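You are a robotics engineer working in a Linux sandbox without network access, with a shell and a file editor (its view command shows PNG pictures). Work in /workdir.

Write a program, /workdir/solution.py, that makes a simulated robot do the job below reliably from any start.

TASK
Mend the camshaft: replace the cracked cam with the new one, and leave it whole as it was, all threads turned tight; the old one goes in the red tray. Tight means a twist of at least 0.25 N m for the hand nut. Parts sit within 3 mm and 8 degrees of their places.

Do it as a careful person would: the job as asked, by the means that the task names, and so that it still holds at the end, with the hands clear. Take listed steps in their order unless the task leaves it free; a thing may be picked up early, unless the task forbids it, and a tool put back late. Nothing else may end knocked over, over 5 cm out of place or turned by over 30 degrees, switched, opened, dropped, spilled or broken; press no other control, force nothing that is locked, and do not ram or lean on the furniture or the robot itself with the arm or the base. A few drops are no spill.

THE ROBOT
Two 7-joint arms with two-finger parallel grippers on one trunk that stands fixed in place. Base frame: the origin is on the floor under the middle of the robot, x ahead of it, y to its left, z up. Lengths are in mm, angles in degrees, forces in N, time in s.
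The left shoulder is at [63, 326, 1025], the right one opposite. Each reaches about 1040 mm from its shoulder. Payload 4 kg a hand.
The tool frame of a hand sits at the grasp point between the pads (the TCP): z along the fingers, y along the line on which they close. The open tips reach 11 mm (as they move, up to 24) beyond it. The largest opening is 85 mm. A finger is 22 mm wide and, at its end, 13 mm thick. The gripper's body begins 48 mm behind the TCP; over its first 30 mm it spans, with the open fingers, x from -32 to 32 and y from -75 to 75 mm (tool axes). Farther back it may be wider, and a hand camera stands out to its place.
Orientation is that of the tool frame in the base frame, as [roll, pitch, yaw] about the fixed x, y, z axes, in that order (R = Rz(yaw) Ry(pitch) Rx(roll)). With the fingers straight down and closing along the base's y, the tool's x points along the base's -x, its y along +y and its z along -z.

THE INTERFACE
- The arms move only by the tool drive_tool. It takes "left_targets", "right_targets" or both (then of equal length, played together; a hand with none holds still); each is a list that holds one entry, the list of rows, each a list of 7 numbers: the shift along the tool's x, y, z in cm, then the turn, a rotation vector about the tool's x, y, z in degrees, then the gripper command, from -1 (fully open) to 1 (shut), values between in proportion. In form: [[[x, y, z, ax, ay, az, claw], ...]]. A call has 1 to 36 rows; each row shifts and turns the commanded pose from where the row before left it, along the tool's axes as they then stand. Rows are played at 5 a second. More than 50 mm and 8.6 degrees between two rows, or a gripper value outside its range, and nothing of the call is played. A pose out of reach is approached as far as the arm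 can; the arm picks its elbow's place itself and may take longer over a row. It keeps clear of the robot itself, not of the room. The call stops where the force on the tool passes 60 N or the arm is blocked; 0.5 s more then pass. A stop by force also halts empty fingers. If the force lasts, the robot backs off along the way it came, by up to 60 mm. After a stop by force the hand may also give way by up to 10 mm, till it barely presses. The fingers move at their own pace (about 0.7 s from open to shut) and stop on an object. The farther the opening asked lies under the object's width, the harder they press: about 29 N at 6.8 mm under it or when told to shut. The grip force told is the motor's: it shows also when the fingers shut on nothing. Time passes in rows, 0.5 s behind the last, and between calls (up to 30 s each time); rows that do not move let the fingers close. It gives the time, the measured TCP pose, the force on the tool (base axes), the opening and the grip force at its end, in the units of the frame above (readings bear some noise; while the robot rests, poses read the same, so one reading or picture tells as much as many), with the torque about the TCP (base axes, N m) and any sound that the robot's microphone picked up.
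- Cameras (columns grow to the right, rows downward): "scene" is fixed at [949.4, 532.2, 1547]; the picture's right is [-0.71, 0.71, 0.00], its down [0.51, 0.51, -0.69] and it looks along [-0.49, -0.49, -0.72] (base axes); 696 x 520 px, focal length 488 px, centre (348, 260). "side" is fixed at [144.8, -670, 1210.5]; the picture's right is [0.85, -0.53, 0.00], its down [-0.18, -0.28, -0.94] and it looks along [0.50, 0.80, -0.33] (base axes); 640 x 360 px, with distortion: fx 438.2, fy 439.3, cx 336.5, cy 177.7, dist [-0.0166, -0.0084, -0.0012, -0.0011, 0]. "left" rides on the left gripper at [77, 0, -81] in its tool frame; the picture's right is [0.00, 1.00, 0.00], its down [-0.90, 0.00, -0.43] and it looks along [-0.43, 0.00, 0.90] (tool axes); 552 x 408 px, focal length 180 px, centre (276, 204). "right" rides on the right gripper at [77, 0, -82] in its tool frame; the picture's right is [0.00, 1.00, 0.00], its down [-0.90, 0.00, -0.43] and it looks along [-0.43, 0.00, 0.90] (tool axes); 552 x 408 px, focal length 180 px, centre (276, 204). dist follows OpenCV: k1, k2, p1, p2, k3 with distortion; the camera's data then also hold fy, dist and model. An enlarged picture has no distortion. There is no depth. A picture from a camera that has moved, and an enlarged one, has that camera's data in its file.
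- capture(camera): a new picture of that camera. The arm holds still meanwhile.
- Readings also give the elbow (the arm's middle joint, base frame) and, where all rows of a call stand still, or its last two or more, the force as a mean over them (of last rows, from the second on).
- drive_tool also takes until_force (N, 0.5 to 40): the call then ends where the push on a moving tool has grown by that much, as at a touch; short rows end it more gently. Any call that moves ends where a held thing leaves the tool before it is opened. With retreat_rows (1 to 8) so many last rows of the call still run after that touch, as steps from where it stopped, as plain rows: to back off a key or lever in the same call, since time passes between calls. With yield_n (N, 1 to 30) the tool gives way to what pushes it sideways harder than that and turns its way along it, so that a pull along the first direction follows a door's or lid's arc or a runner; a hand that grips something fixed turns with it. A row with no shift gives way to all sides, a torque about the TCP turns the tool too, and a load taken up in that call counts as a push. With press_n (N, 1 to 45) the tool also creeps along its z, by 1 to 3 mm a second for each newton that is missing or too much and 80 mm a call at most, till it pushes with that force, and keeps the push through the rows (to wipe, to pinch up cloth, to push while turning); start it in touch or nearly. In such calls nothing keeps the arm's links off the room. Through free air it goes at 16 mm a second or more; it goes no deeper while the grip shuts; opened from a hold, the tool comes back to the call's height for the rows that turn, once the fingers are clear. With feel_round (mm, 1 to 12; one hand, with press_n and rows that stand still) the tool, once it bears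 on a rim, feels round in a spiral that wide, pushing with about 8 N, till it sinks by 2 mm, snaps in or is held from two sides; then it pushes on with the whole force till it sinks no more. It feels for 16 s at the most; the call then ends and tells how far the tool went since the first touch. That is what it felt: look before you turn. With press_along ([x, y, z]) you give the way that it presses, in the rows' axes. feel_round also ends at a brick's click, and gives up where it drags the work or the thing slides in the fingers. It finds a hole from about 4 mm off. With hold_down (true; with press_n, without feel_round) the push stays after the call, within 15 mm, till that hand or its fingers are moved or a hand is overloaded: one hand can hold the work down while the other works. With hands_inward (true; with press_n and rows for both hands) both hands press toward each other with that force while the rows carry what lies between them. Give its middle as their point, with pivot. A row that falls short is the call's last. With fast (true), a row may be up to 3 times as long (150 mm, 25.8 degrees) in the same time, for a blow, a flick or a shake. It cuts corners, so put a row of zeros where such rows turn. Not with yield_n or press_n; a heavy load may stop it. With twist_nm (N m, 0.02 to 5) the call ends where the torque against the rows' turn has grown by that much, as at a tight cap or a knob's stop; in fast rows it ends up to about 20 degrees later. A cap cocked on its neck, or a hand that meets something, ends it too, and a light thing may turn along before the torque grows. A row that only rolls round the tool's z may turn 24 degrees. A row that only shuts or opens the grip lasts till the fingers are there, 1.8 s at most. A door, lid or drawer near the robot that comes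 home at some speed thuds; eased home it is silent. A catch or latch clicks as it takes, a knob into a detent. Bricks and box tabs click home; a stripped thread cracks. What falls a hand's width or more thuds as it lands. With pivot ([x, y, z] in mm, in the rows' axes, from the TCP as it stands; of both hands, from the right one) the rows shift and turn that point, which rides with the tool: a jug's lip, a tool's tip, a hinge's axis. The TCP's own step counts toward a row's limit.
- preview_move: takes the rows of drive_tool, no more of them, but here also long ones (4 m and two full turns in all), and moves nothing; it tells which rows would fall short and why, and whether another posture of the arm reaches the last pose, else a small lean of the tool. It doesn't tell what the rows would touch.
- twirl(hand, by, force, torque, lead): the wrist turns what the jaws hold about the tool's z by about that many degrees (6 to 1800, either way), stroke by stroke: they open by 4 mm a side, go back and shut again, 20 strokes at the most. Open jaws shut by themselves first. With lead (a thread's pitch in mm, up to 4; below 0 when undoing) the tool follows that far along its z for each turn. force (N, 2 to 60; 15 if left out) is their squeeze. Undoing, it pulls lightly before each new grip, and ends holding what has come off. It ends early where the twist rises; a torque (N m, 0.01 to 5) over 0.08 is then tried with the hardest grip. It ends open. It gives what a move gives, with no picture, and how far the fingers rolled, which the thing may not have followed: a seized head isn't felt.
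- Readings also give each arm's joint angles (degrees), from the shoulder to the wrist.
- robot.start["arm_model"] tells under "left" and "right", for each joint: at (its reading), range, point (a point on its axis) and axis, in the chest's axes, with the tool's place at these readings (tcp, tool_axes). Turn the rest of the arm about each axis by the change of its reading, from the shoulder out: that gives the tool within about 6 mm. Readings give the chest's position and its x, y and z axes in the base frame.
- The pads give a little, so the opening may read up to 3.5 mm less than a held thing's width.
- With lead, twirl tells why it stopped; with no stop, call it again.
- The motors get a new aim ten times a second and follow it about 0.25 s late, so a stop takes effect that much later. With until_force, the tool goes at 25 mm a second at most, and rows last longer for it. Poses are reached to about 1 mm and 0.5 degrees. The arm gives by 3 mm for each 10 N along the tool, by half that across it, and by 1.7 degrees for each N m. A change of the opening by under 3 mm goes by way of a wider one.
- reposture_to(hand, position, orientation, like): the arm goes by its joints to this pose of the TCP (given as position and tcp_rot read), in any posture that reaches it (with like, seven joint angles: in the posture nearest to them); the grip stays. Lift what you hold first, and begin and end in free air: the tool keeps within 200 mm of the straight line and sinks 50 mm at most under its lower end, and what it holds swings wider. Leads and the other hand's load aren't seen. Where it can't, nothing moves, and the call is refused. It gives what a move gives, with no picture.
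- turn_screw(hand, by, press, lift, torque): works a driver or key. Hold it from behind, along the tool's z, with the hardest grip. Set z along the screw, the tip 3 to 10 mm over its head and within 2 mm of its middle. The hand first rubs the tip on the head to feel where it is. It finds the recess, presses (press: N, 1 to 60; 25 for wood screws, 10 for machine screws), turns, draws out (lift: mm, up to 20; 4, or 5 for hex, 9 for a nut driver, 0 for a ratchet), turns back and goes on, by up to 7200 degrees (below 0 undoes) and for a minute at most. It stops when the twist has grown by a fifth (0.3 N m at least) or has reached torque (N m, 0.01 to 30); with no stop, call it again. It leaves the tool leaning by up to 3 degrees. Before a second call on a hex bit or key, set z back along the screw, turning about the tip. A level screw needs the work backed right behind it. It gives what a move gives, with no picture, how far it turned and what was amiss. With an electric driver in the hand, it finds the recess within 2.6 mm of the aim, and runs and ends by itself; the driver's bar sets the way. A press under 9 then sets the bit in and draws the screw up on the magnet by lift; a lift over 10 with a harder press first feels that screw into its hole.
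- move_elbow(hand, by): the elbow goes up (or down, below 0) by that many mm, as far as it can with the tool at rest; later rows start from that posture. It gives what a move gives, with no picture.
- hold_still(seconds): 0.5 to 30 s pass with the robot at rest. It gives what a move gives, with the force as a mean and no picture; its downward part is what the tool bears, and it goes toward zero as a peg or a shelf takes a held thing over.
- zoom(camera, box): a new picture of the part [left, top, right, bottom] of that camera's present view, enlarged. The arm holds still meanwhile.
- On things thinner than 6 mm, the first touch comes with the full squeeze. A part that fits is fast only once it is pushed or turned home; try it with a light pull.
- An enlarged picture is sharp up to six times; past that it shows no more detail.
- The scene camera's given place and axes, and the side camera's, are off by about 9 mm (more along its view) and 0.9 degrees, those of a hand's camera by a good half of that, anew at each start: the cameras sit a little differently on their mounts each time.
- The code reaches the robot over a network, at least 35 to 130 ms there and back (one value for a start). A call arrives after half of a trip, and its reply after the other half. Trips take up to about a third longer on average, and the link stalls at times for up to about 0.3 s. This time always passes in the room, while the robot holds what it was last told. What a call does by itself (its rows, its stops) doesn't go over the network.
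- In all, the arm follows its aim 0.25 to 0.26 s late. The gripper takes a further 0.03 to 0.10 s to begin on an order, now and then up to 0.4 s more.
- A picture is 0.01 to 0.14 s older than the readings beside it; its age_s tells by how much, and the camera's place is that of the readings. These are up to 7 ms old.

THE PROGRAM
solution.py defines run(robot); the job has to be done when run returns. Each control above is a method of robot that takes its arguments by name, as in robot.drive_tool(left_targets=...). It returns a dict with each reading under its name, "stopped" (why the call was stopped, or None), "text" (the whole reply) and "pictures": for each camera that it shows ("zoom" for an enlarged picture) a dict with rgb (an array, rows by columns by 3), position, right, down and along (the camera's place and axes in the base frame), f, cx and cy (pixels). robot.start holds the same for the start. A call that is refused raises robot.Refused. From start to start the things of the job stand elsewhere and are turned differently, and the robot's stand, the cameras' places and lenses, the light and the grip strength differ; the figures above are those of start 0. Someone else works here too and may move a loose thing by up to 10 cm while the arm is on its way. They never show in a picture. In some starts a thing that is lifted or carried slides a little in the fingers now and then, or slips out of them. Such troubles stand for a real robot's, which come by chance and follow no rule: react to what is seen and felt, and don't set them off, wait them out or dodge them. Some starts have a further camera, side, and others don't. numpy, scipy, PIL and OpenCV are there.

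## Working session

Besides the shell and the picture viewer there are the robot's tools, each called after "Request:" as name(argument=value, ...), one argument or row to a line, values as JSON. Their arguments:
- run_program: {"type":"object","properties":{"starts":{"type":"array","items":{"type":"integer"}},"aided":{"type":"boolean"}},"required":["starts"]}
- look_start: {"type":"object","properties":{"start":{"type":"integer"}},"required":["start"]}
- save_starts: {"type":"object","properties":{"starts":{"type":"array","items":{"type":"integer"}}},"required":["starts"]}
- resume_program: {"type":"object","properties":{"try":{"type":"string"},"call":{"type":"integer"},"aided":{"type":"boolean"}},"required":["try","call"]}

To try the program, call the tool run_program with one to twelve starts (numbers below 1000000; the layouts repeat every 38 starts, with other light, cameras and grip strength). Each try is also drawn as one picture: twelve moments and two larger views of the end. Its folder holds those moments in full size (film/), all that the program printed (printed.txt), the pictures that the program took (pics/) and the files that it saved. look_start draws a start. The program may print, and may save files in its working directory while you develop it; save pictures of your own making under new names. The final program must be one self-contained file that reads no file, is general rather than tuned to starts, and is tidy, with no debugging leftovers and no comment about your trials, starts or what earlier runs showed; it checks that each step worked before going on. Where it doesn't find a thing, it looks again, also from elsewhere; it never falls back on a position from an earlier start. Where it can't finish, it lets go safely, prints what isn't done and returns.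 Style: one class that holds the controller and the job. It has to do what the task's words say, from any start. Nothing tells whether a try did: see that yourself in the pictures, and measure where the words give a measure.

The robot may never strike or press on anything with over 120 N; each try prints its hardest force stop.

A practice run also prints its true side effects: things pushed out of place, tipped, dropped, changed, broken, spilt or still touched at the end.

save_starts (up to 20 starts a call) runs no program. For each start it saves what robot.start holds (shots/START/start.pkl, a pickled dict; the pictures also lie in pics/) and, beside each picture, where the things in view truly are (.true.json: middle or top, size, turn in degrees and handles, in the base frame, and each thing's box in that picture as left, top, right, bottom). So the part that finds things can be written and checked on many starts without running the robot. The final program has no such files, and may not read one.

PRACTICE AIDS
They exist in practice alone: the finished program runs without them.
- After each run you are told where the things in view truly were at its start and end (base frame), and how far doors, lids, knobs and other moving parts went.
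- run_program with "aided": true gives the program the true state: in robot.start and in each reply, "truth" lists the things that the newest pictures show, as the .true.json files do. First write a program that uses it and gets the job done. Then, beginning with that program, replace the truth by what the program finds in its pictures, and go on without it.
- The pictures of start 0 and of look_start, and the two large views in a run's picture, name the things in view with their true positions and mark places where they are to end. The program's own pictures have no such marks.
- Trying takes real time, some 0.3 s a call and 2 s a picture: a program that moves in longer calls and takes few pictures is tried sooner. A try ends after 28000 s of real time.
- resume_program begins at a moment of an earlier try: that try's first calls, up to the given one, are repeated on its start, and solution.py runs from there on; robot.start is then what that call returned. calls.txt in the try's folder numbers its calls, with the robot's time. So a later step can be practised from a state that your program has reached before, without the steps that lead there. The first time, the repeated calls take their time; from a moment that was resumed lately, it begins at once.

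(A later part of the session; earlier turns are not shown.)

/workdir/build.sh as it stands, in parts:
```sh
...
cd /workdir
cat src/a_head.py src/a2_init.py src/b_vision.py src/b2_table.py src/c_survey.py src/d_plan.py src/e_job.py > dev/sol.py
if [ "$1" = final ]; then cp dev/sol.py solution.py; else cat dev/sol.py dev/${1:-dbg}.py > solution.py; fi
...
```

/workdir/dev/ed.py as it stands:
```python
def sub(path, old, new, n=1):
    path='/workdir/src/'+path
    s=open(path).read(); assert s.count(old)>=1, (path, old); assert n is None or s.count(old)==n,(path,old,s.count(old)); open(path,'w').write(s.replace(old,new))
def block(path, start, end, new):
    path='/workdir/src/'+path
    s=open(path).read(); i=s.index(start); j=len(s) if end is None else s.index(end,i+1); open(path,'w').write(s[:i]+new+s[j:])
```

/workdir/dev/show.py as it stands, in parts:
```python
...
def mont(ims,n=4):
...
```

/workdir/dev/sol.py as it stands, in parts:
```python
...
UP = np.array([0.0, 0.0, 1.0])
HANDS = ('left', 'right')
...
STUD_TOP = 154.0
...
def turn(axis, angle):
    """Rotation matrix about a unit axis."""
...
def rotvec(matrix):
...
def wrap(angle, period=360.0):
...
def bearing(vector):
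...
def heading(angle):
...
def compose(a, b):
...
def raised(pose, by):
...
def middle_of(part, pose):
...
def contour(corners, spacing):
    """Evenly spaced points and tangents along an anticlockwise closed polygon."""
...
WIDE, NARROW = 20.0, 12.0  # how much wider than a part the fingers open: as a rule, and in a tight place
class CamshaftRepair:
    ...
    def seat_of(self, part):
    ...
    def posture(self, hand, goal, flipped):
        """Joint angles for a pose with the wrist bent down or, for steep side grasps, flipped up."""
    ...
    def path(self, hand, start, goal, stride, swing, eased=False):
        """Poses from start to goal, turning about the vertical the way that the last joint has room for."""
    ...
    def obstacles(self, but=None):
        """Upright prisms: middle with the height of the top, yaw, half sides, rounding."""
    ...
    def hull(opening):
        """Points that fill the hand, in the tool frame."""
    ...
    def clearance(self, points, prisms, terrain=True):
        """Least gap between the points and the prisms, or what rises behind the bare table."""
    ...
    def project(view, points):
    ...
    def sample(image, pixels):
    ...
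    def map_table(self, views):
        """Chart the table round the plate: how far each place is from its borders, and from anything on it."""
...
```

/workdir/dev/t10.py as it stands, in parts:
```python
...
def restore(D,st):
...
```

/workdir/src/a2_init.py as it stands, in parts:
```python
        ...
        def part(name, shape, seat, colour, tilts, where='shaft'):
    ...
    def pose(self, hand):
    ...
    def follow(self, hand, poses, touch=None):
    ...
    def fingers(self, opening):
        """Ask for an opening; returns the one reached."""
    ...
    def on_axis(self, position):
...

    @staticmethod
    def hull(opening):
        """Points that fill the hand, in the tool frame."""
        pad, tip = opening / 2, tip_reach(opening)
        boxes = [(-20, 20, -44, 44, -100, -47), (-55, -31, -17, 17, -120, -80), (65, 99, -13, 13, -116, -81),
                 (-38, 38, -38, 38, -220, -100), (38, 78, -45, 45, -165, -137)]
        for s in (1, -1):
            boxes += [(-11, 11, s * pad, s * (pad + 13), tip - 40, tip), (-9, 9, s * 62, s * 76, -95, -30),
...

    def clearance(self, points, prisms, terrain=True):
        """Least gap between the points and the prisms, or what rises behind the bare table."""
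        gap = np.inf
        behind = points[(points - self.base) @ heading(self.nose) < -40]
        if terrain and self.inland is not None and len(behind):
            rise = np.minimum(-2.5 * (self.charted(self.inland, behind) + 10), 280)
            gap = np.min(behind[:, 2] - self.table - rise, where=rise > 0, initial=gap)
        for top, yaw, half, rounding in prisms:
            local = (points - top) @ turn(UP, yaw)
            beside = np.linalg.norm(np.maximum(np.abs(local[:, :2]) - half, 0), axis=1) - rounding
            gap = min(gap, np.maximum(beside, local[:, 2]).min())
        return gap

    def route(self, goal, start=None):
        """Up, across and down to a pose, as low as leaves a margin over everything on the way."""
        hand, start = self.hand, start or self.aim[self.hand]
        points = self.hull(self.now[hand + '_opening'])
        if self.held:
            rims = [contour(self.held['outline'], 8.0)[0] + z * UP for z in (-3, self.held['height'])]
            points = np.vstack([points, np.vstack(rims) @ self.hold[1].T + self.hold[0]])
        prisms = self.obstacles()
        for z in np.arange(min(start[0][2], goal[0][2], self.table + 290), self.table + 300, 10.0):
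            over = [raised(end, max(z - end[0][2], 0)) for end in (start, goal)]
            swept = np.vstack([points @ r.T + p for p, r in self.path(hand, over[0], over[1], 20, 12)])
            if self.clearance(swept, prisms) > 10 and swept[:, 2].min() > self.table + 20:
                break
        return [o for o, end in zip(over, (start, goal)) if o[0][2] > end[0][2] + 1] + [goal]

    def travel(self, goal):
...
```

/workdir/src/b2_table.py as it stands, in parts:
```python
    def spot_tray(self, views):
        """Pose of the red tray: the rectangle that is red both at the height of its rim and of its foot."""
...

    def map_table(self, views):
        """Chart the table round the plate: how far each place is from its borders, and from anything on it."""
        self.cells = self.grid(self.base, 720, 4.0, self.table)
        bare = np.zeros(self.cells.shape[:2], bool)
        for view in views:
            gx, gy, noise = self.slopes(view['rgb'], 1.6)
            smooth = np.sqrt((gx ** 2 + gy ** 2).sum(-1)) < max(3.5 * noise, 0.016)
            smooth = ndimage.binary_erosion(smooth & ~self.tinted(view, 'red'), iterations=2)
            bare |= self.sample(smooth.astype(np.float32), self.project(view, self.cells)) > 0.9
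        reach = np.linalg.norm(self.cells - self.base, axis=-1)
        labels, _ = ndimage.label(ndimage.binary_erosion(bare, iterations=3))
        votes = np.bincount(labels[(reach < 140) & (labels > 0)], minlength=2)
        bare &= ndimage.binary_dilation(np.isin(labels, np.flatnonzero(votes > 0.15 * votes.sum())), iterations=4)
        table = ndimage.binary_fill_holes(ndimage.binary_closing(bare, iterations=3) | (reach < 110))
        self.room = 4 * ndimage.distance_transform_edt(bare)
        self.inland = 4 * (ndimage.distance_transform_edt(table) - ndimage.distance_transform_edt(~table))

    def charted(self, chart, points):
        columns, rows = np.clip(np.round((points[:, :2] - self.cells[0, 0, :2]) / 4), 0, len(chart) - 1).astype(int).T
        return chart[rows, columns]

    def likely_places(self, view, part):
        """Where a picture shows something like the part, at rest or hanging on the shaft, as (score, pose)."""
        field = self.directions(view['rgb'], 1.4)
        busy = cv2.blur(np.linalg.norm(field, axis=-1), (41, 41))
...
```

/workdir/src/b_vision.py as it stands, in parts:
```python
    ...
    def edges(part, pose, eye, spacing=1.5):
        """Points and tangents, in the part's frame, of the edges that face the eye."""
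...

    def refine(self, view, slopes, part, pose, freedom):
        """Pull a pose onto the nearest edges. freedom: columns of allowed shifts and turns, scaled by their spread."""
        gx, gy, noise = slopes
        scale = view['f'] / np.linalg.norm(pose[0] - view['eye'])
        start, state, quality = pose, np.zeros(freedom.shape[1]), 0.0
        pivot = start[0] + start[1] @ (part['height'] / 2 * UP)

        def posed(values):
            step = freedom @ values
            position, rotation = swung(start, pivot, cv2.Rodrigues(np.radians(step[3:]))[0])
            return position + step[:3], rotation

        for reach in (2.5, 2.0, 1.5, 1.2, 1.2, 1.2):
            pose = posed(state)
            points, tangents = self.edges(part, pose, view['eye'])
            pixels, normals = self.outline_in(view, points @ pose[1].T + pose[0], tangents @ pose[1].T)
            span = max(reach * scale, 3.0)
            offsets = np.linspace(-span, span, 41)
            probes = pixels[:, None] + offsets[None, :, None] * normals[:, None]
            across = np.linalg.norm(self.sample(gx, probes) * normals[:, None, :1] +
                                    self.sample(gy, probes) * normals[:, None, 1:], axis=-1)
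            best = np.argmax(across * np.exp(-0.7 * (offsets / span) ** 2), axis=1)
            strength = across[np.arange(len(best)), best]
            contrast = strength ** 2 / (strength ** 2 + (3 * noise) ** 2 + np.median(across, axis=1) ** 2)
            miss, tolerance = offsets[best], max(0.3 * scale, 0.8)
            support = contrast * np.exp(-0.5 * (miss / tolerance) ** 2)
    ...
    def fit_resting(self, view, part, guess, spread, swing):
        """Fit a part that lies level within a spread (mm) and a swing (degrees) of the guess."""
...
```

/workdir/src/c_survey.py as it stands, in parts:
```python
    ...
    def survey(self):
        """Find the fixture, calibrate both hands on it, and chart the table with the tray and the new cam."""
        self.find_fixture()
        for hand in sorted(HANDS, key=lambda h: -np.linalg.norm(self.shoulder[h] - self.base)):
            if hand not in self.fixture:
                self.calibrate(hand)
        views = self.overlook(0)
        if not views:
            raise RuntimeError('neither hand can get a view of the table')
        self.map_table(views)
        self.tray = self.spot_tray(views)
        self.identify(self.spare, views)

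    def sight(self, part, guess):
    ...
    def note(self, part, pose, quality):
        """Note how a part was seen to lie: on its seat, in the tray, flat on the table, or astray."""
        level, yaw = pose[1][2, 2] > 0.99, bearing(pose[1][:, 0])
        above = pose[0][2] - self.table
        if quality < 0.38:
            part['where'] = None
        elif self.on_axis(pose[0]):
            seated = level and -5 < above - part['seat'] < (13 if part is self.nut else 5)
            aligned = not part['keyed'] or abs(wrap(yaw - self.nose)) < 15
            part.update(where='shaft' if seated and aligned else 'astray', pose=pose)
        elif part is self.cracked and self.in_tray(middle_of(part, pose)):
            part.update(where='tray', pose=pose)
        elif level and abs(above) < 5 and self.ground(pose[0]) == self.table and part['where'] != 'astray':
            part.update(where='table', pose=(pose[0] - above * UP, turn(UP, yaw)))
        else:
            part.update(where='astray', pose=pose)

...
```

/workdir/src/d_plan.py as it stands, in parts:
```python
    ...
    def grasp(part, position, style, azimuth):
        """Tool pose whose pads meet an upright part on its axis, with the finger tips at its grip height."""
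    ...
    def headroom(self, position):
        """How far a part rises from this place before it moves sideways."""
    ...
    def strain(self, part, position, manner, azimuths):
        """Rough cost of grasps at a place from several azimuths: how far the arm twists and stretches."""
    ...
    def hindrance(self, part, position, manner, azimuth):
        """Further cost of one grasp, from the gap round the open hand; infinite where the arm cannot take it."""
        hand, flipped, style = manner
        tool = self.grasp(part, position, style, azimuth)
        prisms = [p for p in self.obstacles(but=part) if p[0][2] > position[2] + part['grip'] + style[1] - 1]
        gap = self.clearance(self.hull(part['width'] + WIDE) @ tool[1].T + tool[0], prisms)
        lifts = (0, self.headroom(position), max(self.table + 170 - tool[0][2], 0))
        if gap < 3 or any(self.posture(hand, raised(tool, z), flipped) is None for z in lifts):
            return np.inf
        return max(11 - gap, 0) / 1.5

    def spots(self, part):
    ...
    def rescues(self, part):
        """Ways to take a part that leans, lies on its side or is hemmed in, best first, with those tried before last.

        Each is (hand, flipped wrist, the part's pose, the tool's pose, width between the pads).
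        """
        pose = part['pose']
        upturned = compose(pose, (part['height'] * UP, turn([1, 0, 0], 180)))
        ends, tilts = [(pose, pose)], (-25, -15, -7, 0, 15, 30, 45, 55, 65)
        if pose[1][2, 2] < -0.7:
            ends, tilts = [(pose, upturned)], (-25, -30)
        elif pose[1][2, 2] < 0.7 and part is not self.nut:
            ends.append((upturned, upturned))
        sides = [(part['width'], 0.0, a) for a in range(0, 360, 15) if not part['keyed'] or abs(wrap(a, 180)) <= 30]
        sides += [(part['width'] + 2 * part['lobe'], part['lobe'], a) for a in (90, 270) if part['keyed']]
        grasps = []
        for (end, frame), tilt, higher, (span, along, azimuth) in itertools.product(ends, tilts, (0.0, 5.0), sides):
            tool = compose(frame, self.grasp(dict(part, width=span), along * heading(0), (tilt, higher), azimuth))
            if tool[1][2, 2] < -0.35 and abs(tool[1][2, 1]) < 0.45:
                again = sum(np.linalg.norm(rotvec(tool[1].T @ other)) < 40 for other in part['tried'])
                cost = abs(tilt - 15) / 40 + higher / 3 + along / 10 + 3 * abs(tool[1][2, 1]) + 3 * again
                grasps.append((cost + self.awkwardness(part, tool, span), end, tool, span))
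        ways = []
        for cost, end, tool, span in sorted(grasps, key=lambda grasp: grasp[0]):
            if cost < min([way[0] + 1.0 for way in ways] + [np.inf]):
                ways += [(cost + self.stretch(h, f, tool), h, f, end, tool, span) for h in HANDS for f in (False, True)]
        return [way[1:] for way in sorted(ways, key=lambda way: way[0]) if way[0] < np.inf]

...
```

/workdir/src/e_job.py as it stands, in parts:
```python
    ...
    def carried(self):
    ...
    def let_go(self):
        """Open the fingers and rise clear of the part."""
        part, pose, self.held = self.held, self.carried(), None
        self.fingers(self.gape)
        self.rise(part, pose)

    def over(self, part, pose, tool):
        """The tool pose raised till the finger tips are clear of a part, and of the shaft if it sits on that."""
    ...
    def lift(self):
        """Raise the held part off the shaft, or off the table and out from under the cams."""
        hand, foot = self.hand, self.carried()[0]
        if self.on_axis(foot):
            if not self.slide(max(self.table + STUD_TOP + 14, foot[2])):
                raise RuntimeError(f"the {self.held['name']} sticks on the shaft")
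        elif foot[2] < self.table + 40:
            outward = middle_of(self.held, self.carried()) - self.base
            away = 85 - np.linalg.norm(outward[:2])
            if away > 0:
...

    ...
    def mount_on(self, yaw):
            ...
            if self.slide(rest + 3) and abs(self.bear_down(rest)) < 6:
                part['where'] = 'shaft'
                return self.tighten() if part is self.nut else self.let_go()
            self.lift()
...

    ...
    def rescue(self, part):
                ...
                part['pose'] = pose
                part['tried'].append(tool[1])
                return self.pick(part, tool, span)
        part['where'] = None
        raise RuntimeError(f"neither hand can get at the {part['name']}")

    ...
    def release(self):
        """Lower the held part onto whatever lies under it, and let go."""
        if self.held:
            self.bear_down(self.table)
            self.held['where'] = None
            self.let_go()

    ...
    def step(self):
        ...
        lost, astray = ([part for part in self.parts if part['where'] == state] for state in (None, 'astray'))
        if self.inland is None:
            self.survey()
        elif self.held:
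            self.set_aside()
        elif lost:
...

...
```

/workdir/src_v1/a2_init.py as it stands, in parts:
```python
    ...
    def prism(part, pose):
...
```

```bash
cd /workdir; for s in 17 22; do grep -n -A22 -m1 "transfer cracked" runs/013_start$s/trace.txt | cut -c1-170; echo; done; for s in 23 28 18 19 24 25 27 29; do grep -A8 -m1 "transfer cracked" runs/013_start$s/trace.txt | grep -E "engage|pick|stop|slide" | head -4| cut -c1-150; echo; done;  for s in 21 26; do grep -A8 -m1 "transfer cracked" runs/013_start$s/trace.txt | cut -c1-170; done
```

```text
57:[471 #121] == transfer cracked cam shaft -> tray [ 0.  0. 30.] 180
58-[471 #122] engage right True True
59-[471 #122] pick cracked cam z [0.71, 0.41, -0.57] az 30 42.0
60-[493 #128]   still [-1.   1.8  2.2]
61-[496 #130]   still [-0.6  1.4  0.5]
62-[497 #131]   stop stopped in row 3 (right hand): TOUCH [573.6 -55.9 795.4] [0.0, 1.6, 0.3] 43.1 
63-[498 #132]   still [-0.4  1.2 -0.4]
64-[500 #133]   stop stopped in row 3 (right hand): TOUCH [573.6 -55.9 795.7] [-0.5, 2.1, -0.6] 43.1 
65-[501 #134]   still [-1.7 -0.7 -0.6]
66-[502 #135]   stop stopped in row 3 (right hand): TOUCH [573.5 -55.7 796.1] [-0.7, 0.0, -3.2] 42.6 
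67-[503 #136]   still [-2.1 -0.8 -0.9]
68-[505 #137]   stop stopped in row 4 (right hand): TOUCH [573.8 -55.6 796.5] [-1.7, -0.3, -3.5] 42.6 
69-[506 #138]   still [-0.5 -1.7 -1.3]
70-[507 #139]   stop stopped in row 4 (right hand): TOUCH [574.  -55.6 797. ] [-0.4, -1.7, -1.4] 42.6 
71-[508 #140]   still [ 0.9 -0.4 -1.1]
72-[508 #140] slide to 168.0 False [ 0.9  0.4 31.8]
73-[508 #140] EXC RuntimeError('the cracked cam sticks on the shaft') 
74-[510 #141]   stop stopped in row 3 (right hand): TOUCH [573.7 -56.  797.3] [0.7, 1.1, 0.3] 42.6 
75-[511 #142]   still [ 1.2  0.7 -0.4]
76-[512 #143]   stop stopped in row 3 (right hand): TOUCH [573.6 -56.  797.4] [1.5, 0.9, 0.3] 42.6 
77-[513 #144]   still [-0.6  0.4  0.8]
78-[514 #145]   stop stopped in row 3 (right hand): TOUCH [573.7 -56.  797.6] [-0.7, 0.1, -0.7] 42.6 
79-[516 #146]   still [-0.1 -1.  -0.5]

56:[492 #116] == transfer cracked cam shaft -> tray [ 0.  0. 30.] -180
57-[506 #121] engage left True True
58-[506 #121] pick cracked cam z [0.71, -0.41, -0.57] az -30 42.0
59-[525 #127]   still [-0.7 -1.   2.4]
60-[526 #128]   stop stopped in row 3 (left hand): TOUCH [576.1   4.9 796.2] [-2.5, 1.0, 0.7] 42.9 
61-[527 #129]   still [-2.4  0.   0.4]
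62-[528 #130]   stop stopped in row 3 (left hand): TOUCH [576.1   4.9 796.4] [-2.0, 0.2, -2.6] 42.9 
63-[529 #131]   still [-2.8  1.4 -1.4]
64-[532 #133]   still [-0.5 -0.5 -0.7]
65-[533 #134]   stop stopped in row 4 (left hand): TOUCH [575.8   4.9 797.3] [-0.2, -0.6, 1.1] 42.9 
66-[534 #135]   still [-0.   0.3  1.9]
67-[536 #136]   stop stopped in row 4 (left hand): TOUCH [575.8   4.9 799.3] [2.1, -0.7, 3.0] 42.9 
68-[537 #137]   still [2.5 0.  2.2]
69-[540 #139]   still [1.1 1.2 2.5]
70-[542 #141]   still [1.8 1.8 2.3]
71-[546 #143]   stop stopped in row 6 (left hand): TOUCH [575.9   4.8 813.7] [-1.0, 0.2, 7.8] 42.9 
72-[547 #144]   still [-1.2  0.8  8.5]
73-[550 #146]   still [-2.1  0.8  7.2]
74-[552 #148]   still [ 1.3 -0.9  2.9]
75-[554 #149] slide to 168.0 False [-0.3  0.1 51.1]
76-[554 #149] EXC RuntimeError('the cracked cam sticks on the shaft') 
77-[555 #150]   stop stopped in row 3 (left hand): TOUCH [575.9   5.  812.2] [-0.8, -1.6, -0.4] 42.9 
78-[556 #151]   still [-0.2 -1.4  0.6]

[493 #119] engage left True True
[493 #119] pick cracked cam z [0.71, -0.4, -0.57] az -29 42.0
[515 #128]   stop stopped in row 3 (left hand): TOUCH [623.3   6.1 795.5] [-0.3, -1.5, 1.4] 43.0 
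[517 #130]   stop stopped in row 3 (left hand): TOUCH [623.3   6.1 795.6] [-1.3, -1.8, -0.5] 43.0 

[493 #123] engage left True True
[493 #123] pick cracked cam z [0.71, -0.41, -0.57] az -30 42.0
[527 #135]   stop stopped in row 2 (left hand): TOUCH [471.8   7.  798.5] [0.0, -0.8, -0.2] 43.1 
[529 #137]   stop stopped in row 3 (left hand): TOUCH [471.7   7.1 798.7] [-1.3, -1.0, -0.4] 43.1 

[503 #131] engage left True True
[503 #131] pick cracked cam z [0.71, -0.41, -0.57] az -30 42.0
[529 #143]   stop stopped in row 3 (left hand): TOUCH [575.9 -45.  796.4] [0.1, -0.7, 0.4] 43.1 
[532 #145]   stop stopped in row 3 (left hand): TOUCH [575.9 -45.  796.6] [-0.7, -0.7, -1.3] 43.1 

[504 #122] engage right True True
[504 #122] pick cracked cam z [0.81, 0.14, -0.57] az 10 42.0
[528 #130] slide to 168.0 True [  1.1   0.1 168.8]
[528 #130] picked True 42.0 29.2 [39.4, 35.2, -3.4, 109.6, -61.5, -30.9, 39.4]

[475 #122] engage right True True
[475 #122] pick cracked cam z [0.77, 0.28, -0.57] az 20 42.0
[499 #130] slide to 168.0 True [ -1.4  -0.3 167.7]
[499 #130] picked True 41.7 35.0 [12.8, 32.8, -28.9, 125.5, -38.1, -39.3, 34.1]

[470 #123] engage left True True
[470 #123] pick cracked cam z [0.82, -0.0, -0.57] az 0 42.0
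[499 #135] slide to 168.0 True [  0.3   1.3 167.9]
[499 #135] picked True 41.7 28.7 [39.3, 29.1, -2.8, 124.8, -61.8, -39.4, 29.6]

[498 #127] engage left True True
[498 #127] pick cracked cam z [0.81, -0.14, -0.57] az -10 42.0
[522 #135] slide to 168.0 True [ -0.5  -0.7 168.3]
[522 #135] picked True 41.9 35.6 [29.7, 33.2, -10.3, 115.6, -53.5, -33.9, 35.6]

[498 #133] engage left True True
[498 #133] pick cracked cam z [0.77, -0.27, -0.57] az -20 42.0
[523 #141] slide to 168.0 True [  0.2  -0.5 168. ]
[523 #141] picked True 41.6 43.9 [30.2, 23.6, -2.3, 138.7, -18.0, -38.1, 7.6]

[459 #120] == transfer cracked cam shaft -> tray [ 0.  0. 30.] 180
[459 #120] EXC RuntimeError('neither hand can take the cracked cam to the tray') 
[459 #120] == transfer cracked cam shaft -> tray [ 0.  0. 30.] 180
[459 #120] EXC RuntimeError('neither hand can take the cracked cam to the tray') 
[459 #120] == transfer cracked cam shaft -> tray [ 0.  0. 30.] 180
[459 #120] EXC RuntimeError('neither hand can take the cracked cam to the tray') 
[459 #120] == transfer cracked cam shaft -> tray [ 0.  0. 30.] 180
[459 #120] EXC RuntimeError('neither hand can take the cracked cam to the tray') 
[459 #120] == transfer cracked cam shaft -> tray [ 0.  0. 30.] 180
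[470 #126] == transfer cracked cam shaft -> tray [ 0.  0. 30.] 180
[470 #126] EXC RuntimeError('neither hand can take the cracked cam to the tray') 
[470 #126] == transfer cracked cam shaft -> tray [ 0.  0. 30.] 180
[470 #126] EXC RuntimeError('neither hand can take the cracked cam to the tray') 
[470 #126] == transfer cracked cam shaft -> tray [ 0.  0. 30.] 180
[470 #126] EXC RuntimeError('neither hand can take the cracked cam to the tray') 
[470 #126] == transfer cracked cam shaft -> tray [ 0.  0. 30.] 180
[470 #126] EXC RuntimeError('neither hand can take the cracked cam to the tray') 
[470 #126] == transfer cracked cam shaft -> tray [ 0.  0. 30.] 180
```

```bash
cd /workdir && grep -n -i "twist" src_v1/d_plan.py | head; cat > dev/t14.py <<'E'
import sys,pickle; sys.path.insert(0,'/workdir/dev')
from t10 import *
for run in sys.argv[1:]:
    D=pickle.load(open(f'/workdir/runs/{run}/log.pkl','rb')); x=restore(D,D['end']); p=x.cracked; pos=x.seat_of(p)[0]
    print(run,x.base,x.nose,[(q['name'],(q['pose'][0]-x.base).round().tolist()) for q in x.parts if q['where']=='table'],x.tray[0]-x.base)
    for h in HANDS:
      for f in(False,True):
        for s in((55,0.),(62,0.)):
            az=x.nose+180+np.arange(-30,31,10.)
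            st=x.strain(p,pos,(h,f,s),az); row=[]
            for a,c in zip(az,st):
                tool=x.grasp(p,pos,s,a); prisms=[q for q in x.obstacles(but=p) if q[0][2]>pos[2]+p['grip']-1]
                pts=x.hull(p['width']+WIDE)@tool[1].T+tool[0]
                lifts=(0,x.headroom(pos),max(x.table+170-tool[0][2],0))
                row.append(f"{c:.1f}/{x.clearance(pts,prisms):.0f}/"+''.join('-' if x.posture(h,raised(tool,z),f) is None else '+' for z in lifts))
            print(' ',h,f,s[0],*row)
E
python3 dev/t14.py 013_start21 013_start26
```

```text
20:        """Rough cost of grasps at a place from several azimuths: how far the arm twists and stretches."""
69:        twists = steps[np.abs(wrap(10 * steps, 180)) <= 30] if part['keyed'] else steps
75:                   + part['keyed'] * np.abs(wrap(10 * twists, 180)) / 50)
82:                put = cost[:, :, None] + to_go[:, None, (steps - twists[:, None]) % 36]
83:                take = cost[:, :, (steps + twists[:, None]) % 36] + (put.min((0, 3)) + holding)[..., None]
92:                grasps += [(place, m, (yaw + twists[t]) % 36), (goal, m, a)]
93:                place, yaw = goal, (a - twists[t]) % 36
013_start21 [585.1 -99.8 738.8] 179.86914981587933 [('new cam', [25.0, 182.0, 0.0]), ('spacer tube', [145.0, -46.0, 0.0]), ('upper cam', [120.0, 144.0, 0.0]), ('bearing bush', [144.0, 48.0, 0.0]), ('hand nut', [-36.0, -145.0, 0.0])] [ 124. -260.    0.]
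  left False 55 0.3/20/-++ 0.6/20/-++ 0.8/20/+++ 1.1/20/+++ 1.4/20/+++ inf/20/+++ inf/20/+++
  left False 62 0.3/20/--- 0.7/20/-++ 1.1/20/+++ 1.4/20/+++ inf/20/+++ inf/20/+++ inf/20/+++
  left True 55 0.3/20/+++ 0.6/20/+++ 0.8/20/+++ 1.1/20/+++ 1.4/20/+++ inf/20/+++ inf/20/+++
  left True 62 0.3/20/+++ 0.7/20/+++ 1.1/20/+++ 1.4/20/+++ inf/20/+++ inf/20/+++ inf/20/+++
  right False 55 inf/20/+++ 1.3/20/+++ 1.0/20/-++ 0.7/20/-++ 0.4/20/-+- 0.1/20/--- 0.2/20/---
  right False 62 inf/20/+++ inf/20/-++ 1.2/20/-++ 0.9/20/-+- 0.5/20/--- 0.1/20/--- 0.2/20/---
  right True 55 inf/20/+++ 1.3/20/+++ 1.0/20/+++ 0.7/20/+++ 0.4/20/+++ 0.1/20/+++ 0.2/20/+++
  right True 62 inf/20/+++ inf/20/+++ 1.2/20/+++ 0.9/20/+++ 0.5/20/+++ 0.1/20/+++ 0.2/20/+++
013_start26 [584.6  49.  740.5] 179.7648769193595 [('new cam', [37.0, 135.0, 0.0]), ('spacer tube', [-83.0, -132.0, 0.0]), ('upper cam', [2.0, 336.0, 0.0]), ('bearing bush', [-71.0, 143.0, 0.0]), ('hand nut', [-24.0, 228.0, 0.0])] [  64. -212.    0.]
  left False 55 0.0/20/--- 0.2/20/--- 0.5/20/-++ 0.8/20/-++ 1.1/20/+++ 1.4/20/+++ inf/20/+++
  left False 62 0.1/20/--- 0.3/20/--- 0.7/20/--- 1.0/20/-++ 1.4/20/-++ inf/20/+++ inf/20/+++
  left True 55 0.0/20/+++ 0.2/20/+++ 0.5/20/+++ 0.8/20/+++ 1.1/20/+++ 1.4/20/+++ inf/20/+++
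  left True 62 0.1/20/+++ 0.3/20/+++ 0.7/20/+++ 1.0/20/+++ 1.4/20/+++ inf/20/+++ inf/20/+++
  right False 55 inf/20/+++ inf/20/+++ 1.3/20/+++ 1.0/20/+++ 0.8/20/+++ 0.5/20/-++ 0.2/20/---
  right False 62 inf/20/+++ inf/20/+++ inf/20/+++ 1.3/20/+++ 0.9/20/-++ 0.6/20/-+- 0.2/20/---
  right True 55 inf/20/+++ inf/20/+++ 1.3/20/+++ 1.0/20/+++ 0.8/20/+++ 0.5/20/+++ 0.2/20/+++
  right True 62 inf/20/+++ inf/20/+++ inf/20/+++ 1.3/20/+++ 0.9/20/+++ 0.6/20/+++ 0.2/20/+++
```

```bash
cd /workdir && cat > dev/t15.py <<'E'
import sys,pickle; sys.path.insert(0,'/workdir/dev')
from t10 import *
from show import mont
ims=[]
for run in sys.argv[1:]:
    D=pickle.load(open(f'/workdir/runs/{run}/log.pkl','rb')); x=restore(D,D['end'])
    ov=[e for e in D['log'] if e[0]=='over'][0][2]
    x.map_table(ov)
    im=0
    for v in ov: im=np.maximum(im,x.sample(v['rgb'],x.project(v,x.cells)))
    im=im[...,::-1].copy(); im[np.abs(x.inland)<5]=(0,255,0); im[np.abs(x.room-42)<3]=(0,255,255)
    im=np.ascontiguousarray(im.transpose(1,0,2)[::-1,::-1][70:-110,30:-30]); im=cv2.resize(im,None,fx=1.6,fy=1.6); cv2.putText(im,run[4:],(4,16),0,0.5,(255,255,255),1); ims.append(im)
mont(ims,3)
E
python3 dev/t15.py 013_start{21,26,23,17,18,28} 012_start{2,15,7}
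```

```text
(no output)
```

View /workdir/dev/m.png

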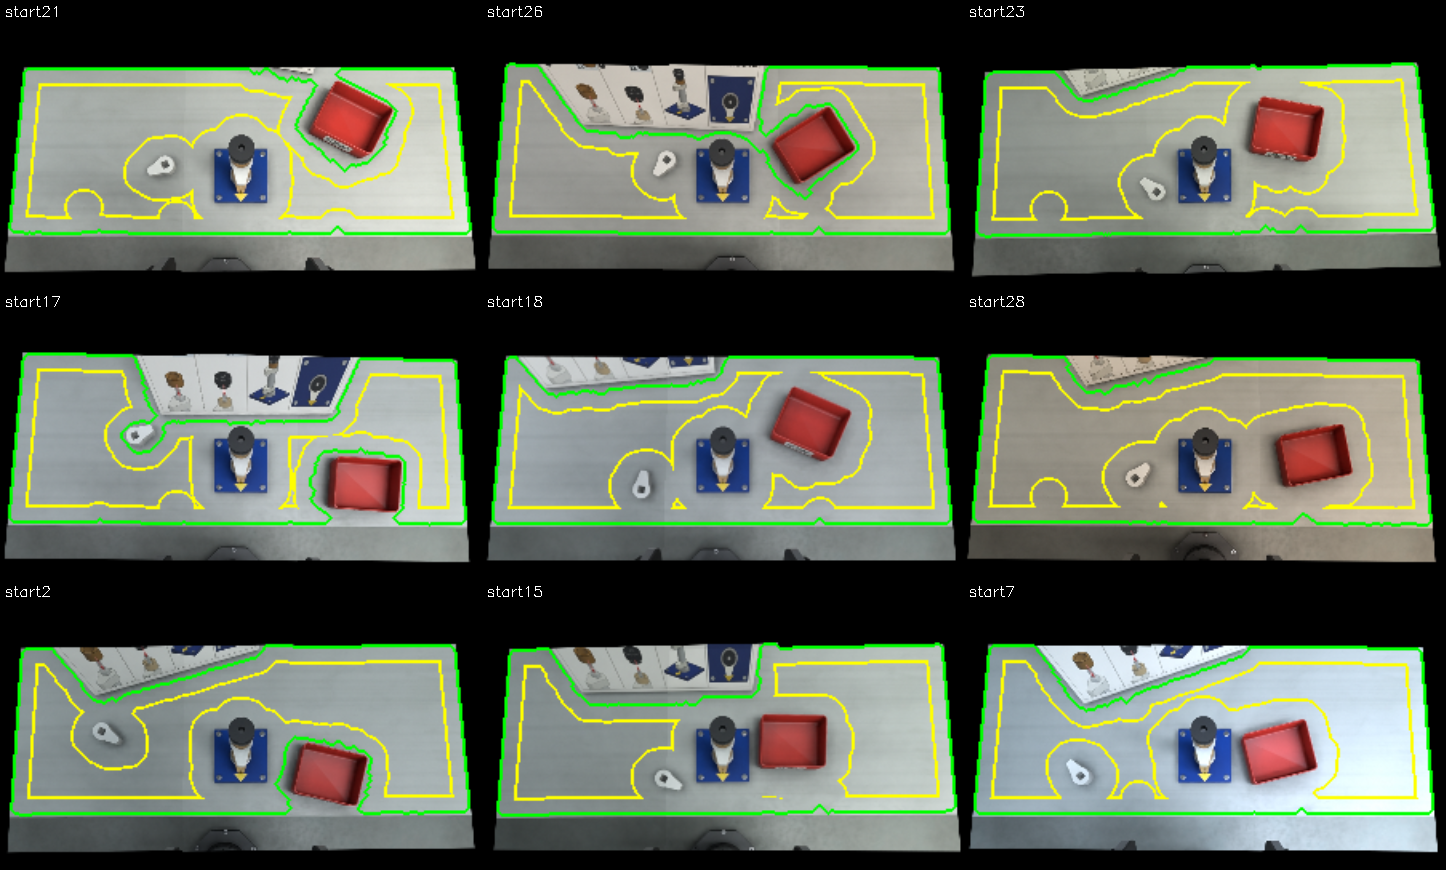

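```bash
cd /workdir && python3 - <<'E'
import sys; sys.path.insert(0,'dev')
from ed import *
block('b2_table.py','    def map_table','        self.cells = self.grid','''    def map_table(self, views):
        """Chart the bare table round the plate: how far each place is from its borders and from anything on it."""
''')
block('b2_table.py','        table = ndimage.binary_fill_holes(ndimage.binary_closing(bare','    def charted','''        self.room = 4 * ndimage.distance_transform_edt(bare)

    def map_borders(self):
        """Chart how far each place lies inside the table's borders; what stands on the table counts as table."""
        standing = np.min([self.beside(self.cells, prism) for prism in self.obstacles() if prism[3] < 30], axis=0) < 18
        table = (self.room > 0) | standing | (np.linalg.norm(self.cells - self.base, axis=-1) < 110)
        table = ndimage.binary_fill_holes(ndimage.binary_closing(table, iterations=3))
        self.inland = 4 * (ndimage.distance_transform_edt(table) - ndimage.distance_transform_edt(~table))

''')
sub('a2_init.py','''    def clearance(self''','''    @staticmethod
    def beside(points, prism):
        """Level distance of points from a prism."""
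        top, yaw, half, rounding = prism
        return np.linalg.norm(np.maximum(np.abs((points - top) @ turn(UP, yaw))[..., :2] - half, 0), axis=-1) - rounding

    def clearance(self''')
block('a2_init.py','        for top, yaw, half, rounding in prisms:','        return gap','''        for prism in prisms:
            gap = min(gap, np.maximum(self.beside(points, prism), points[:, 2] - prism[0][2]).min())
''')
sub('c_survey.py','''        self.tray = self.spot_tray(views)
        self.identify''','''        self.tray = self.spot_tray(views)
        self.map_borders()
        self.identify''')
sub('e_job.py','''        if self.inland is None:
            self.survey()
        elif self.held:''','''        if self.inland is None:
            return self.survey()
        self.map_borders()
        if self.held:''')
sub('d_plan.py',"<= 30] if part['keyed'] else steps","<= 20] if part['keyed'] else steps")
sub('d_plan.py',"np.abs(wrap(10 * twists, 180)) / 50)","(wrap(10 * twists, 180) / 18) ** 2)")
sub('d_plan.py',"abs(wrap(a, 180)) <= 30]","abs(wrap(a, 180)) <= 15]")
sub('d_plan.py','''        return max(11 - gap, 0) / 1.5
''','''        return max(11 - gap, 0) / 1.5 + self.repeats(part, tool)

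    @staticmethod
    def repeats(part, tool):
        """Cost of a grasp that is much like those that have failed on this part."""
        return sum(max(4 - np.linalg.norm(rotvec(tool[1].T @ other)) / 12, 0) for other in part['tried'])
''')
sub('d_plan.py','''                again = sum(np.linalg.norm(rotvec(tool[1].T @ other)) < 40 for other in part['tried'])
                cost = abs(tilt - 15) / 40 + higher / 3 + along / 10 + 3 * abs(tool[1][2, 1]) + 3 * again
''','''                cost = abs(tilt - 15) / 40 + higher / 3 + along / 10 + 3 * abs(tool[1][2, 1]) + self.repeats(part, tool)
''')
sub('e_job.py','''                part['tried'].append(tool[1])
                return self.pick''','''                return self.pick''')
sub('e_job.py','''        self.fingers(self.gape)
        self.travel(self.over(part, pose, tool))
''','''        part['tried'].append(tool[1])
        self.fingers(self.gape)
        self.travel(self.over(part, pose, tool))
''')
sub('c_survey.py',"part.update(where='table', pose=(pose[0] - above * UP, turn(UP, yaw)))","part.update(where='table', pose=(pose[0] - above * UP, turn(UP, yaw)), tried=[])")
sub('e_job.py','''                part['where'] = 'shaft'
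''','''                part.update(where='shaft', tried=[])
''')
sub('e_job.py','''                raise RuntimeError(f"the {self.held['name']} sticks on the shaft")''','''                name = self.held['name']
                self.release()
                raise RuntimeError(f'the {name} sticks on the shaft')''')
sub('e_job.py','''            self.held['where'] = None
''','''            self.held.update(where=None, pose=self.carried())
''')
s=open('dev/t15.py').read().replace("x.map_table(ov)","x.map_table(ov); x.map_borders()"); open('dev/t15.py','w').write(s)
E
./build.sh; for s in 18 24 27 28; do grep -B5 -A7 "slipped" runs/013_start$s/trace.txt | grep -v -E "still|engage|^--" | cut -c1-150; echo; done
```

```text
1382 dev/sol.py
[587 #188]   stop stopped in row 4 (left hand): TOUCH [575.3 -44.5 809.3] [0.3, -0.5, -0.4] 41.9 
[593 #190]   stop stopped in row 23 (left hand): the held thing left the tool [576.6 -44.1 892.6] [0.9, -0.2, 0.6] 30.5 
[595 #191] EXC RuntimeError('the cracked cam slipped out of the fingers') 
[608 #201] sight cracked cam None q 0.45 [ 0.1  0.3 30.1] shift [0.1 0.3 0.1] axis [-0.0, 0.0, 1.0]
[608 #202] sight cracked cam None q 0.0 [  70.5 -139.9    4. ] shift [ 2.5 -7.9  0. ] axis [0.0, 0.0, 1.0]
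[608 #203] sight cracked cam None q 0.0 [-56.4  54.    8. ] shift [-0.4  2.  -0. ] axis [-0.0, -0.0, 1.0]
[608 #204] sight cracked cam None q 0.0 [ 84.5 251.8   0. ] shift [-3.5 -0.2  0. ] axis [-0.0, -0.0, 1.0]
[608 #205] sight cracked cam None q 0.0 [157.2 -59.    0. ] shift [33.2 13.   0. ] axis [-0.0, 0.0, 1.0]
[608 #206] sight cracked cam None q 0.0 [-58.2 -53.8   8. ] shift [-2.2 -1.8  0. ] axis [0.0, -0.0, 1.0]
[819 #277] reposture_to left None [22.1, -9.1, -3.4, 134.5, -96.9, -20.2, 81.5]
[819 #278] pick new cam z [0.82, -0.0, -0.57] az 0 42.0
[824 #281] sight new cam table q 0.69 [-14.  277.3   0.1] shift [-2.3  1.4  0.1] axis [0.0, -0.0, 1.0]
[833 #285]   stop stopped in row 7 (left hand): the held thing left the tool [558.5 229.5 789.9] [0.3, -0.1, 0.2] 30.3 
[835 #286] EXC RuntimeError('the new cam slipped out of the fingers') 
[845 #291] reposture_to left None [37.0, -6.8, -4.3, 110.4, 15.9, 60.5, -47.4]
[848 #297] sight new cam None q 0.73 [ -8.2 273.4  -0. ] shift [-0.2 -2.6 -0. ] axis [-0.0, -0.0, 1.0]
[848 #297] == transfer new cam table -> shaft [ -8.2 273.4   0. ] -162
[878 #300] reposture_to left None [20.9, -9.2, -2.4, 134.3, -96.1, -16.8, 83.6]
[878 #301] pick new cam z [0.82, -0.03, -0.57] az -2 42.0
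[933 #324] pick spacer tube z [0.5, -0.0, -0.87] az 0 30.0
[938 #327] sight spacer tube table q 0.54 [ 72.  230.1  -0.1] shift [-3.6  3.  -0.1] axis [-0.0, -0.0, 1.0]
[946 #331] picked True 29.6 36.6 [25.1, 39.6, 9.5, 102.6, 20.3, 10.4, -38.1]
[949 #332]   stop stopped in row 9 (left hand): the held thing left the tool [651.6 181.5 974.7] [0.8, 0.5, 0.5] 18.4 
[951 #333]   stop None [651.6 181.5 974.7] [0.4, -0.2, -0.3] 50.5 thud
[951 #333] EXC RuntimeError('the spacer tube slipped out of the fingers') 
[956 #339] sight spacer tube None q 0.0 [ 54.3 141.6   1.9] shift [22.3  1.6  1.9] axis [-0.44, -0.0, 0.9]
[956 #340] sight spacer tube None q 0.0 [-69.9 -42.5  22.9] shift [ 0.1 -2.5 -0.1] axis [1.0, 0.02, 0.09]
[956 #341] sight spacer tube None q 0.19 [127.4 -34.2  -0. ] shift [-0.6  5.8 -0. ] axis [-0.0, 0.0, 1.0]
[956 #342] sight spacer tube None q 0.0 [40.9  6.7 23. ] shift [ 0.9  0.7 -0. ] axis [0.01, 1.0, -0.0]
[956 #343] sight spacer tube None q 0.0 [-68.1  52.2  19.6] shift [ 1.9  0.2 -3.4] axis [0.99, -0.0, 0.11]
[956 #344] sight spacer tube None q 0.0 [  45.8 -227.7   19. ] shift [ 2.  -1.5  0. ] axis [0.92, 0.39, -0.0]

[734 #241] pick bearing bush z [0.43, -0.25, -0.87] az -30 36.0
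[740 #245] sight bearing bush table q 0.61 [131.3  83.   -0. ] shift [-0.1 -0.7 -0. ] axis [-0.0, 0.0, 1.0]
[749 #249] picked True 36.1 35.1 [20.3, 53.0, -3.9, 80.9, -3.1, 16.5, 10.9]
[752 #250]   stop stopped in row 9 (left hand): the held thing left the tool [713.1  36.2 934.2] [-0.7, 0.8, 0.2] 23.5 thud
[753 #251] EXC RuntimeError('the bearing bush slipped out of the fingers') 
[758 #257] sight bearing bush None q 0.63 [131.3  89.1  -0. ] shift [-0.7  1.1 -0. ] axis [-0.0, -0.0, 1.0]
[758 #257] == transfer bearing bush table -> shaft [131.3  89.1   0. ] 0
[758 #258] pick bearing bush z [0.47, -0.17, -0.87] az -20 36.0
[776 #262] sight bearing bush table q 0.64 [131.1  86.    0. ] shift [-0.2 -3.1  0. ] axis [-0.0, -0.0, 1.0]
[785 #266] picked True 36.1 34.9 [25.2, 52.6, 0.4, 81.6, 7.6, 15.9, -11.8]

[323 #59] slide to 168.0 True [ -0.  -0. 168.]
[327 #60] picked True 41.9 35.8 [25.1, 51.4, -1.8, 46.0, 1.4, 82.7, -12.3]
[327 #60] lay table [-24. 144.   0.] -160 1.0
[335 #61]   stop stopped in row 35 (left hand): the held thing left the tool [610.  194.2 934. ] [0.6, -0.6, 0.3] 30.3 thud
[337 #62] EXC RuntimeError('the hand nut slipped out of the fingers') 
[348 #69] sight hand nut None q 0.61 [-23.9 139.    0. ] shift [ 0.1 -1.   0. ] axis [-0.0, -0.0, 1.0]
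[348 #69] == transfer bearing bush shaft -> table [  0.   0. 122.] -180
[348 #70] pick bearing bush z [0.43, -0.25, -0.87] az -30 36.0
[378 #76] slide to 168.0 True [ -0.9  -0.4 167.9]
[378 #76] picked True 35.8 36.1 [13.4, 33.3, -17.3, 92.5, 16.5, 26.2, -8.6]
[378 #76] lay table [144. -48.   0.] -170 1.0
[383 #78]   stop stopped in row 9 (left hand): the held thing left the tool [774.9   3.2 791.9] [0.1, -0.7, 0.6] 24.4 
[384 #79] EXC RuntimeError('the bearing bush slipped out of the fingers') 
[391 #86] sight bearing bush None q 0.64 [146.1 -44.7  -3.4] shift [ 2.1 -0.7 -3.4] axis [-0.02, 0.01, 1.0]
[391 #86] == transfer upper cam shaft -> table [  0.   0. 106.] -180
[391 #87] pick upper cam z [0.5, 0.0, -0.87] az 0 42.0
[416 #93] slide to 168.0 True [ -0.4  -1.  168. ]

[338 #62] slide to 168.0 True [ -0.1  -0.  167.9]
[342 #63] picked True 40.4 37.4 [41.5, 35.9, 6.4, 76.1, -3.8, 68.2, -21.0]
[342 #63] lay table [ 84. 132.   0.] -160 1.0
[353 #66] fit_held hand nut q 0.79 shift [ 0.3 -0.6 -4.2] rot [ 0.1 -0.1  0. ]
[357 #68]   stop stopped in row 7 (left hand): TOUCH [571.1 132.7 787.4] [0.1, -0.4, 1.4] 30.0 
[359 #69] EXC RuntimeError('the hand nut slipped out of the fingers') 
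[370 #76] sight hand nut None q 0.7 [ 86.8 123.5   0. ] shift [-1.2 -0.5  0. ] axis [-0.0, -0.0, 1.0]
[370 #76] == transfer bearing bush shaft -> table [  0.   0. 122.] 180
[370 #77] pick bearing bush z [0.43, -0.25, -0.87] az -30 36.0
[407 #83] slide to 168.0 True [ -0.2   0.3 168.2]
```

```bash
cd /workdir && python3 - <<'E'
import sys; sys.path.insert(0,'dev')
from ed import *
block('a2_init.py','    def route',None,'''    def route(self, goal):
        """Poses on the way to a goal, as low as leaves a margin: up, across and down, or for a load aslant beside the shaft."""
        hand, start = self.hand, self.aim[self.hand]
        points, prisms = self.hull(self.now[hand + '_opening']), self.obstacles()

        def free(a, b):
            swept = np.vstack([points @ r.T + p for p, r in self.path(hand, a, b, 12, 8)])
            return self.clearance(swept, prisms) > 10 and swept[:, 2].min() > self.table + 20

        if self.held:
            rims = [contour(self.held['outline'], 8.0)[0] + z * UP for z in (-2, self.held['height'])]
            points = np.vstack([points, np.vstack(rims) @ self.hold[1].T + self.hold[0]])
            low, high = sorted((start, goal), key=lambda pose: pose[0][2])
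            for aside in (40, 55, 70, 90) if self.on_axis(compose(high, self.hold)[0]) else ():
                corner = (high[0] + aside * heading(bearing(low[0] - high[0])), high[1])
                if free(start, corner) and free(corner, goal):
                    return [corner, goal]
        for z in np.arange(min(start[0][2], goal[0][2], self.table + 290), self.table + 300, 10.0):
            over = [raised(end, max(z - end[0][2], 0)) for end in (start, goal)]
            if free(*over):
                break
        return [o for o, end in zip(over, (start, goal)) if o[0][2] > end[0][2] + 1] + [goal]

    def travel(self, goal):
        stops = [self.aim[self.hand]] + self.route(goal)
        self.follow(self.hand, [p for a, b in zip(stops, stops[1:]) for p in self.path(self.hand, a, b, 40.0, 8.0, eased=True)])
''')
sub('b_vision.py','''    def refine(self''','''    def past_shaft(self, view, points):
        """Which of these points the shaft does not hide."""
        sight, off = view['eye'] - points, (self.base - points)[:, :2]
        nearest = (sight[:, :2] * off).sum(1) / (sight[:, :2] ** 2).sum(1)
        below = (self.table + STUD_TOP - points[:, 2]) / sight[:, 2]
        return (below < 0) | (np.linalg.norm(np.clip(nearest, 0, below)[:, None] * sight[:, :2] - off, axis=1) > 10.5)

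    def refine(self''')
sub('b_vision.py','''            points, tangents = self.edges(part, pose, view['eye'])
            pixels''','''            points, tangents = self.edges(part, pose, view['eye'])
            shown = self.past_shaft(view, points @ pose[1].T + pose[0])
            points, tangents = (points[shown], tangents[shown]) if shown.mean() > 0.45 else (points, tangents)
            pixels''')
E
./build.sh; cat > dev/t16.py <<'E'
import sys,pickle,glob; sys.path.insert(0,'/workdir/dev')
from t10 import *
import collections
for run in sorted(glob.glob('/workdir/runs/01[23]_*')):
    D=pickle.load(open(run+'/log.pkl','rb')); L=D['log']; x=restore(D,D['end']); P={p['name']:p for p in x.parts}; seen=set(); out=[]
    for e in L:
        if e[0]=='rest' and e[-1][1]>0 and x.on_axis(e[-1][0][0]):
            key=(e[3],int(e[-1][0][0][2]//10))
            if key in seen: continue
            seen.add(key); pose,q=x.fit_resting(e[2],P[e[3]],e[4],10,18)
            tr=[t['centre'] for t in (e[5][1] or []) if t['name'].split()[-1]==e[3].split()[-1]]
            d=min([np.linalg.norm(np.array(c)-middle_of(P[e[3]],pose)) for c in tr]+[99])
            out.append(f"#{e[1]} {e[3].split()[0]} z{pose[0][2]-x.table:.0f} {e[-1][1]:.2f}>{q:.2f} d{d:.0f}")
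    if out: print(run[-10:],out)
E
python3 dev/t16.py
```

```text
1399 dev/sol.py
012_start1 ['#81 bearing z122 0.67>0.75 d1', '#127 upper z138 0.72>0.35 d8']
12_start15 ['#85 bearing z122 0.67>0.72 d2', '#136 spacer z52 0.61>0.65 d5', '#303 new z40 0.25>0.29 d99']
12_start16 ['#190 cracked z30 0.52>0.55 d1']
012_start2 ['#364 spacer z23 0.44>0.22 d99', '#948 spacer z35 0.61>0.29 d99']
012_start5 ['#66 hand z150 0.69>0.60 d4', '#385 bearing z124 0.62>0.66 d3']
012_start8 ['#88 bearing z122 0.59>0.66 d1', '#157 spacer z52 0.53>0.64 d6', '#168 spacer z52 0.54>0.52 d5']
012_start9 ['#66 hand z148 0.68>0.67 d2']
13_start18 ['#201 cracked z30 0.45>0.51 d99']
```

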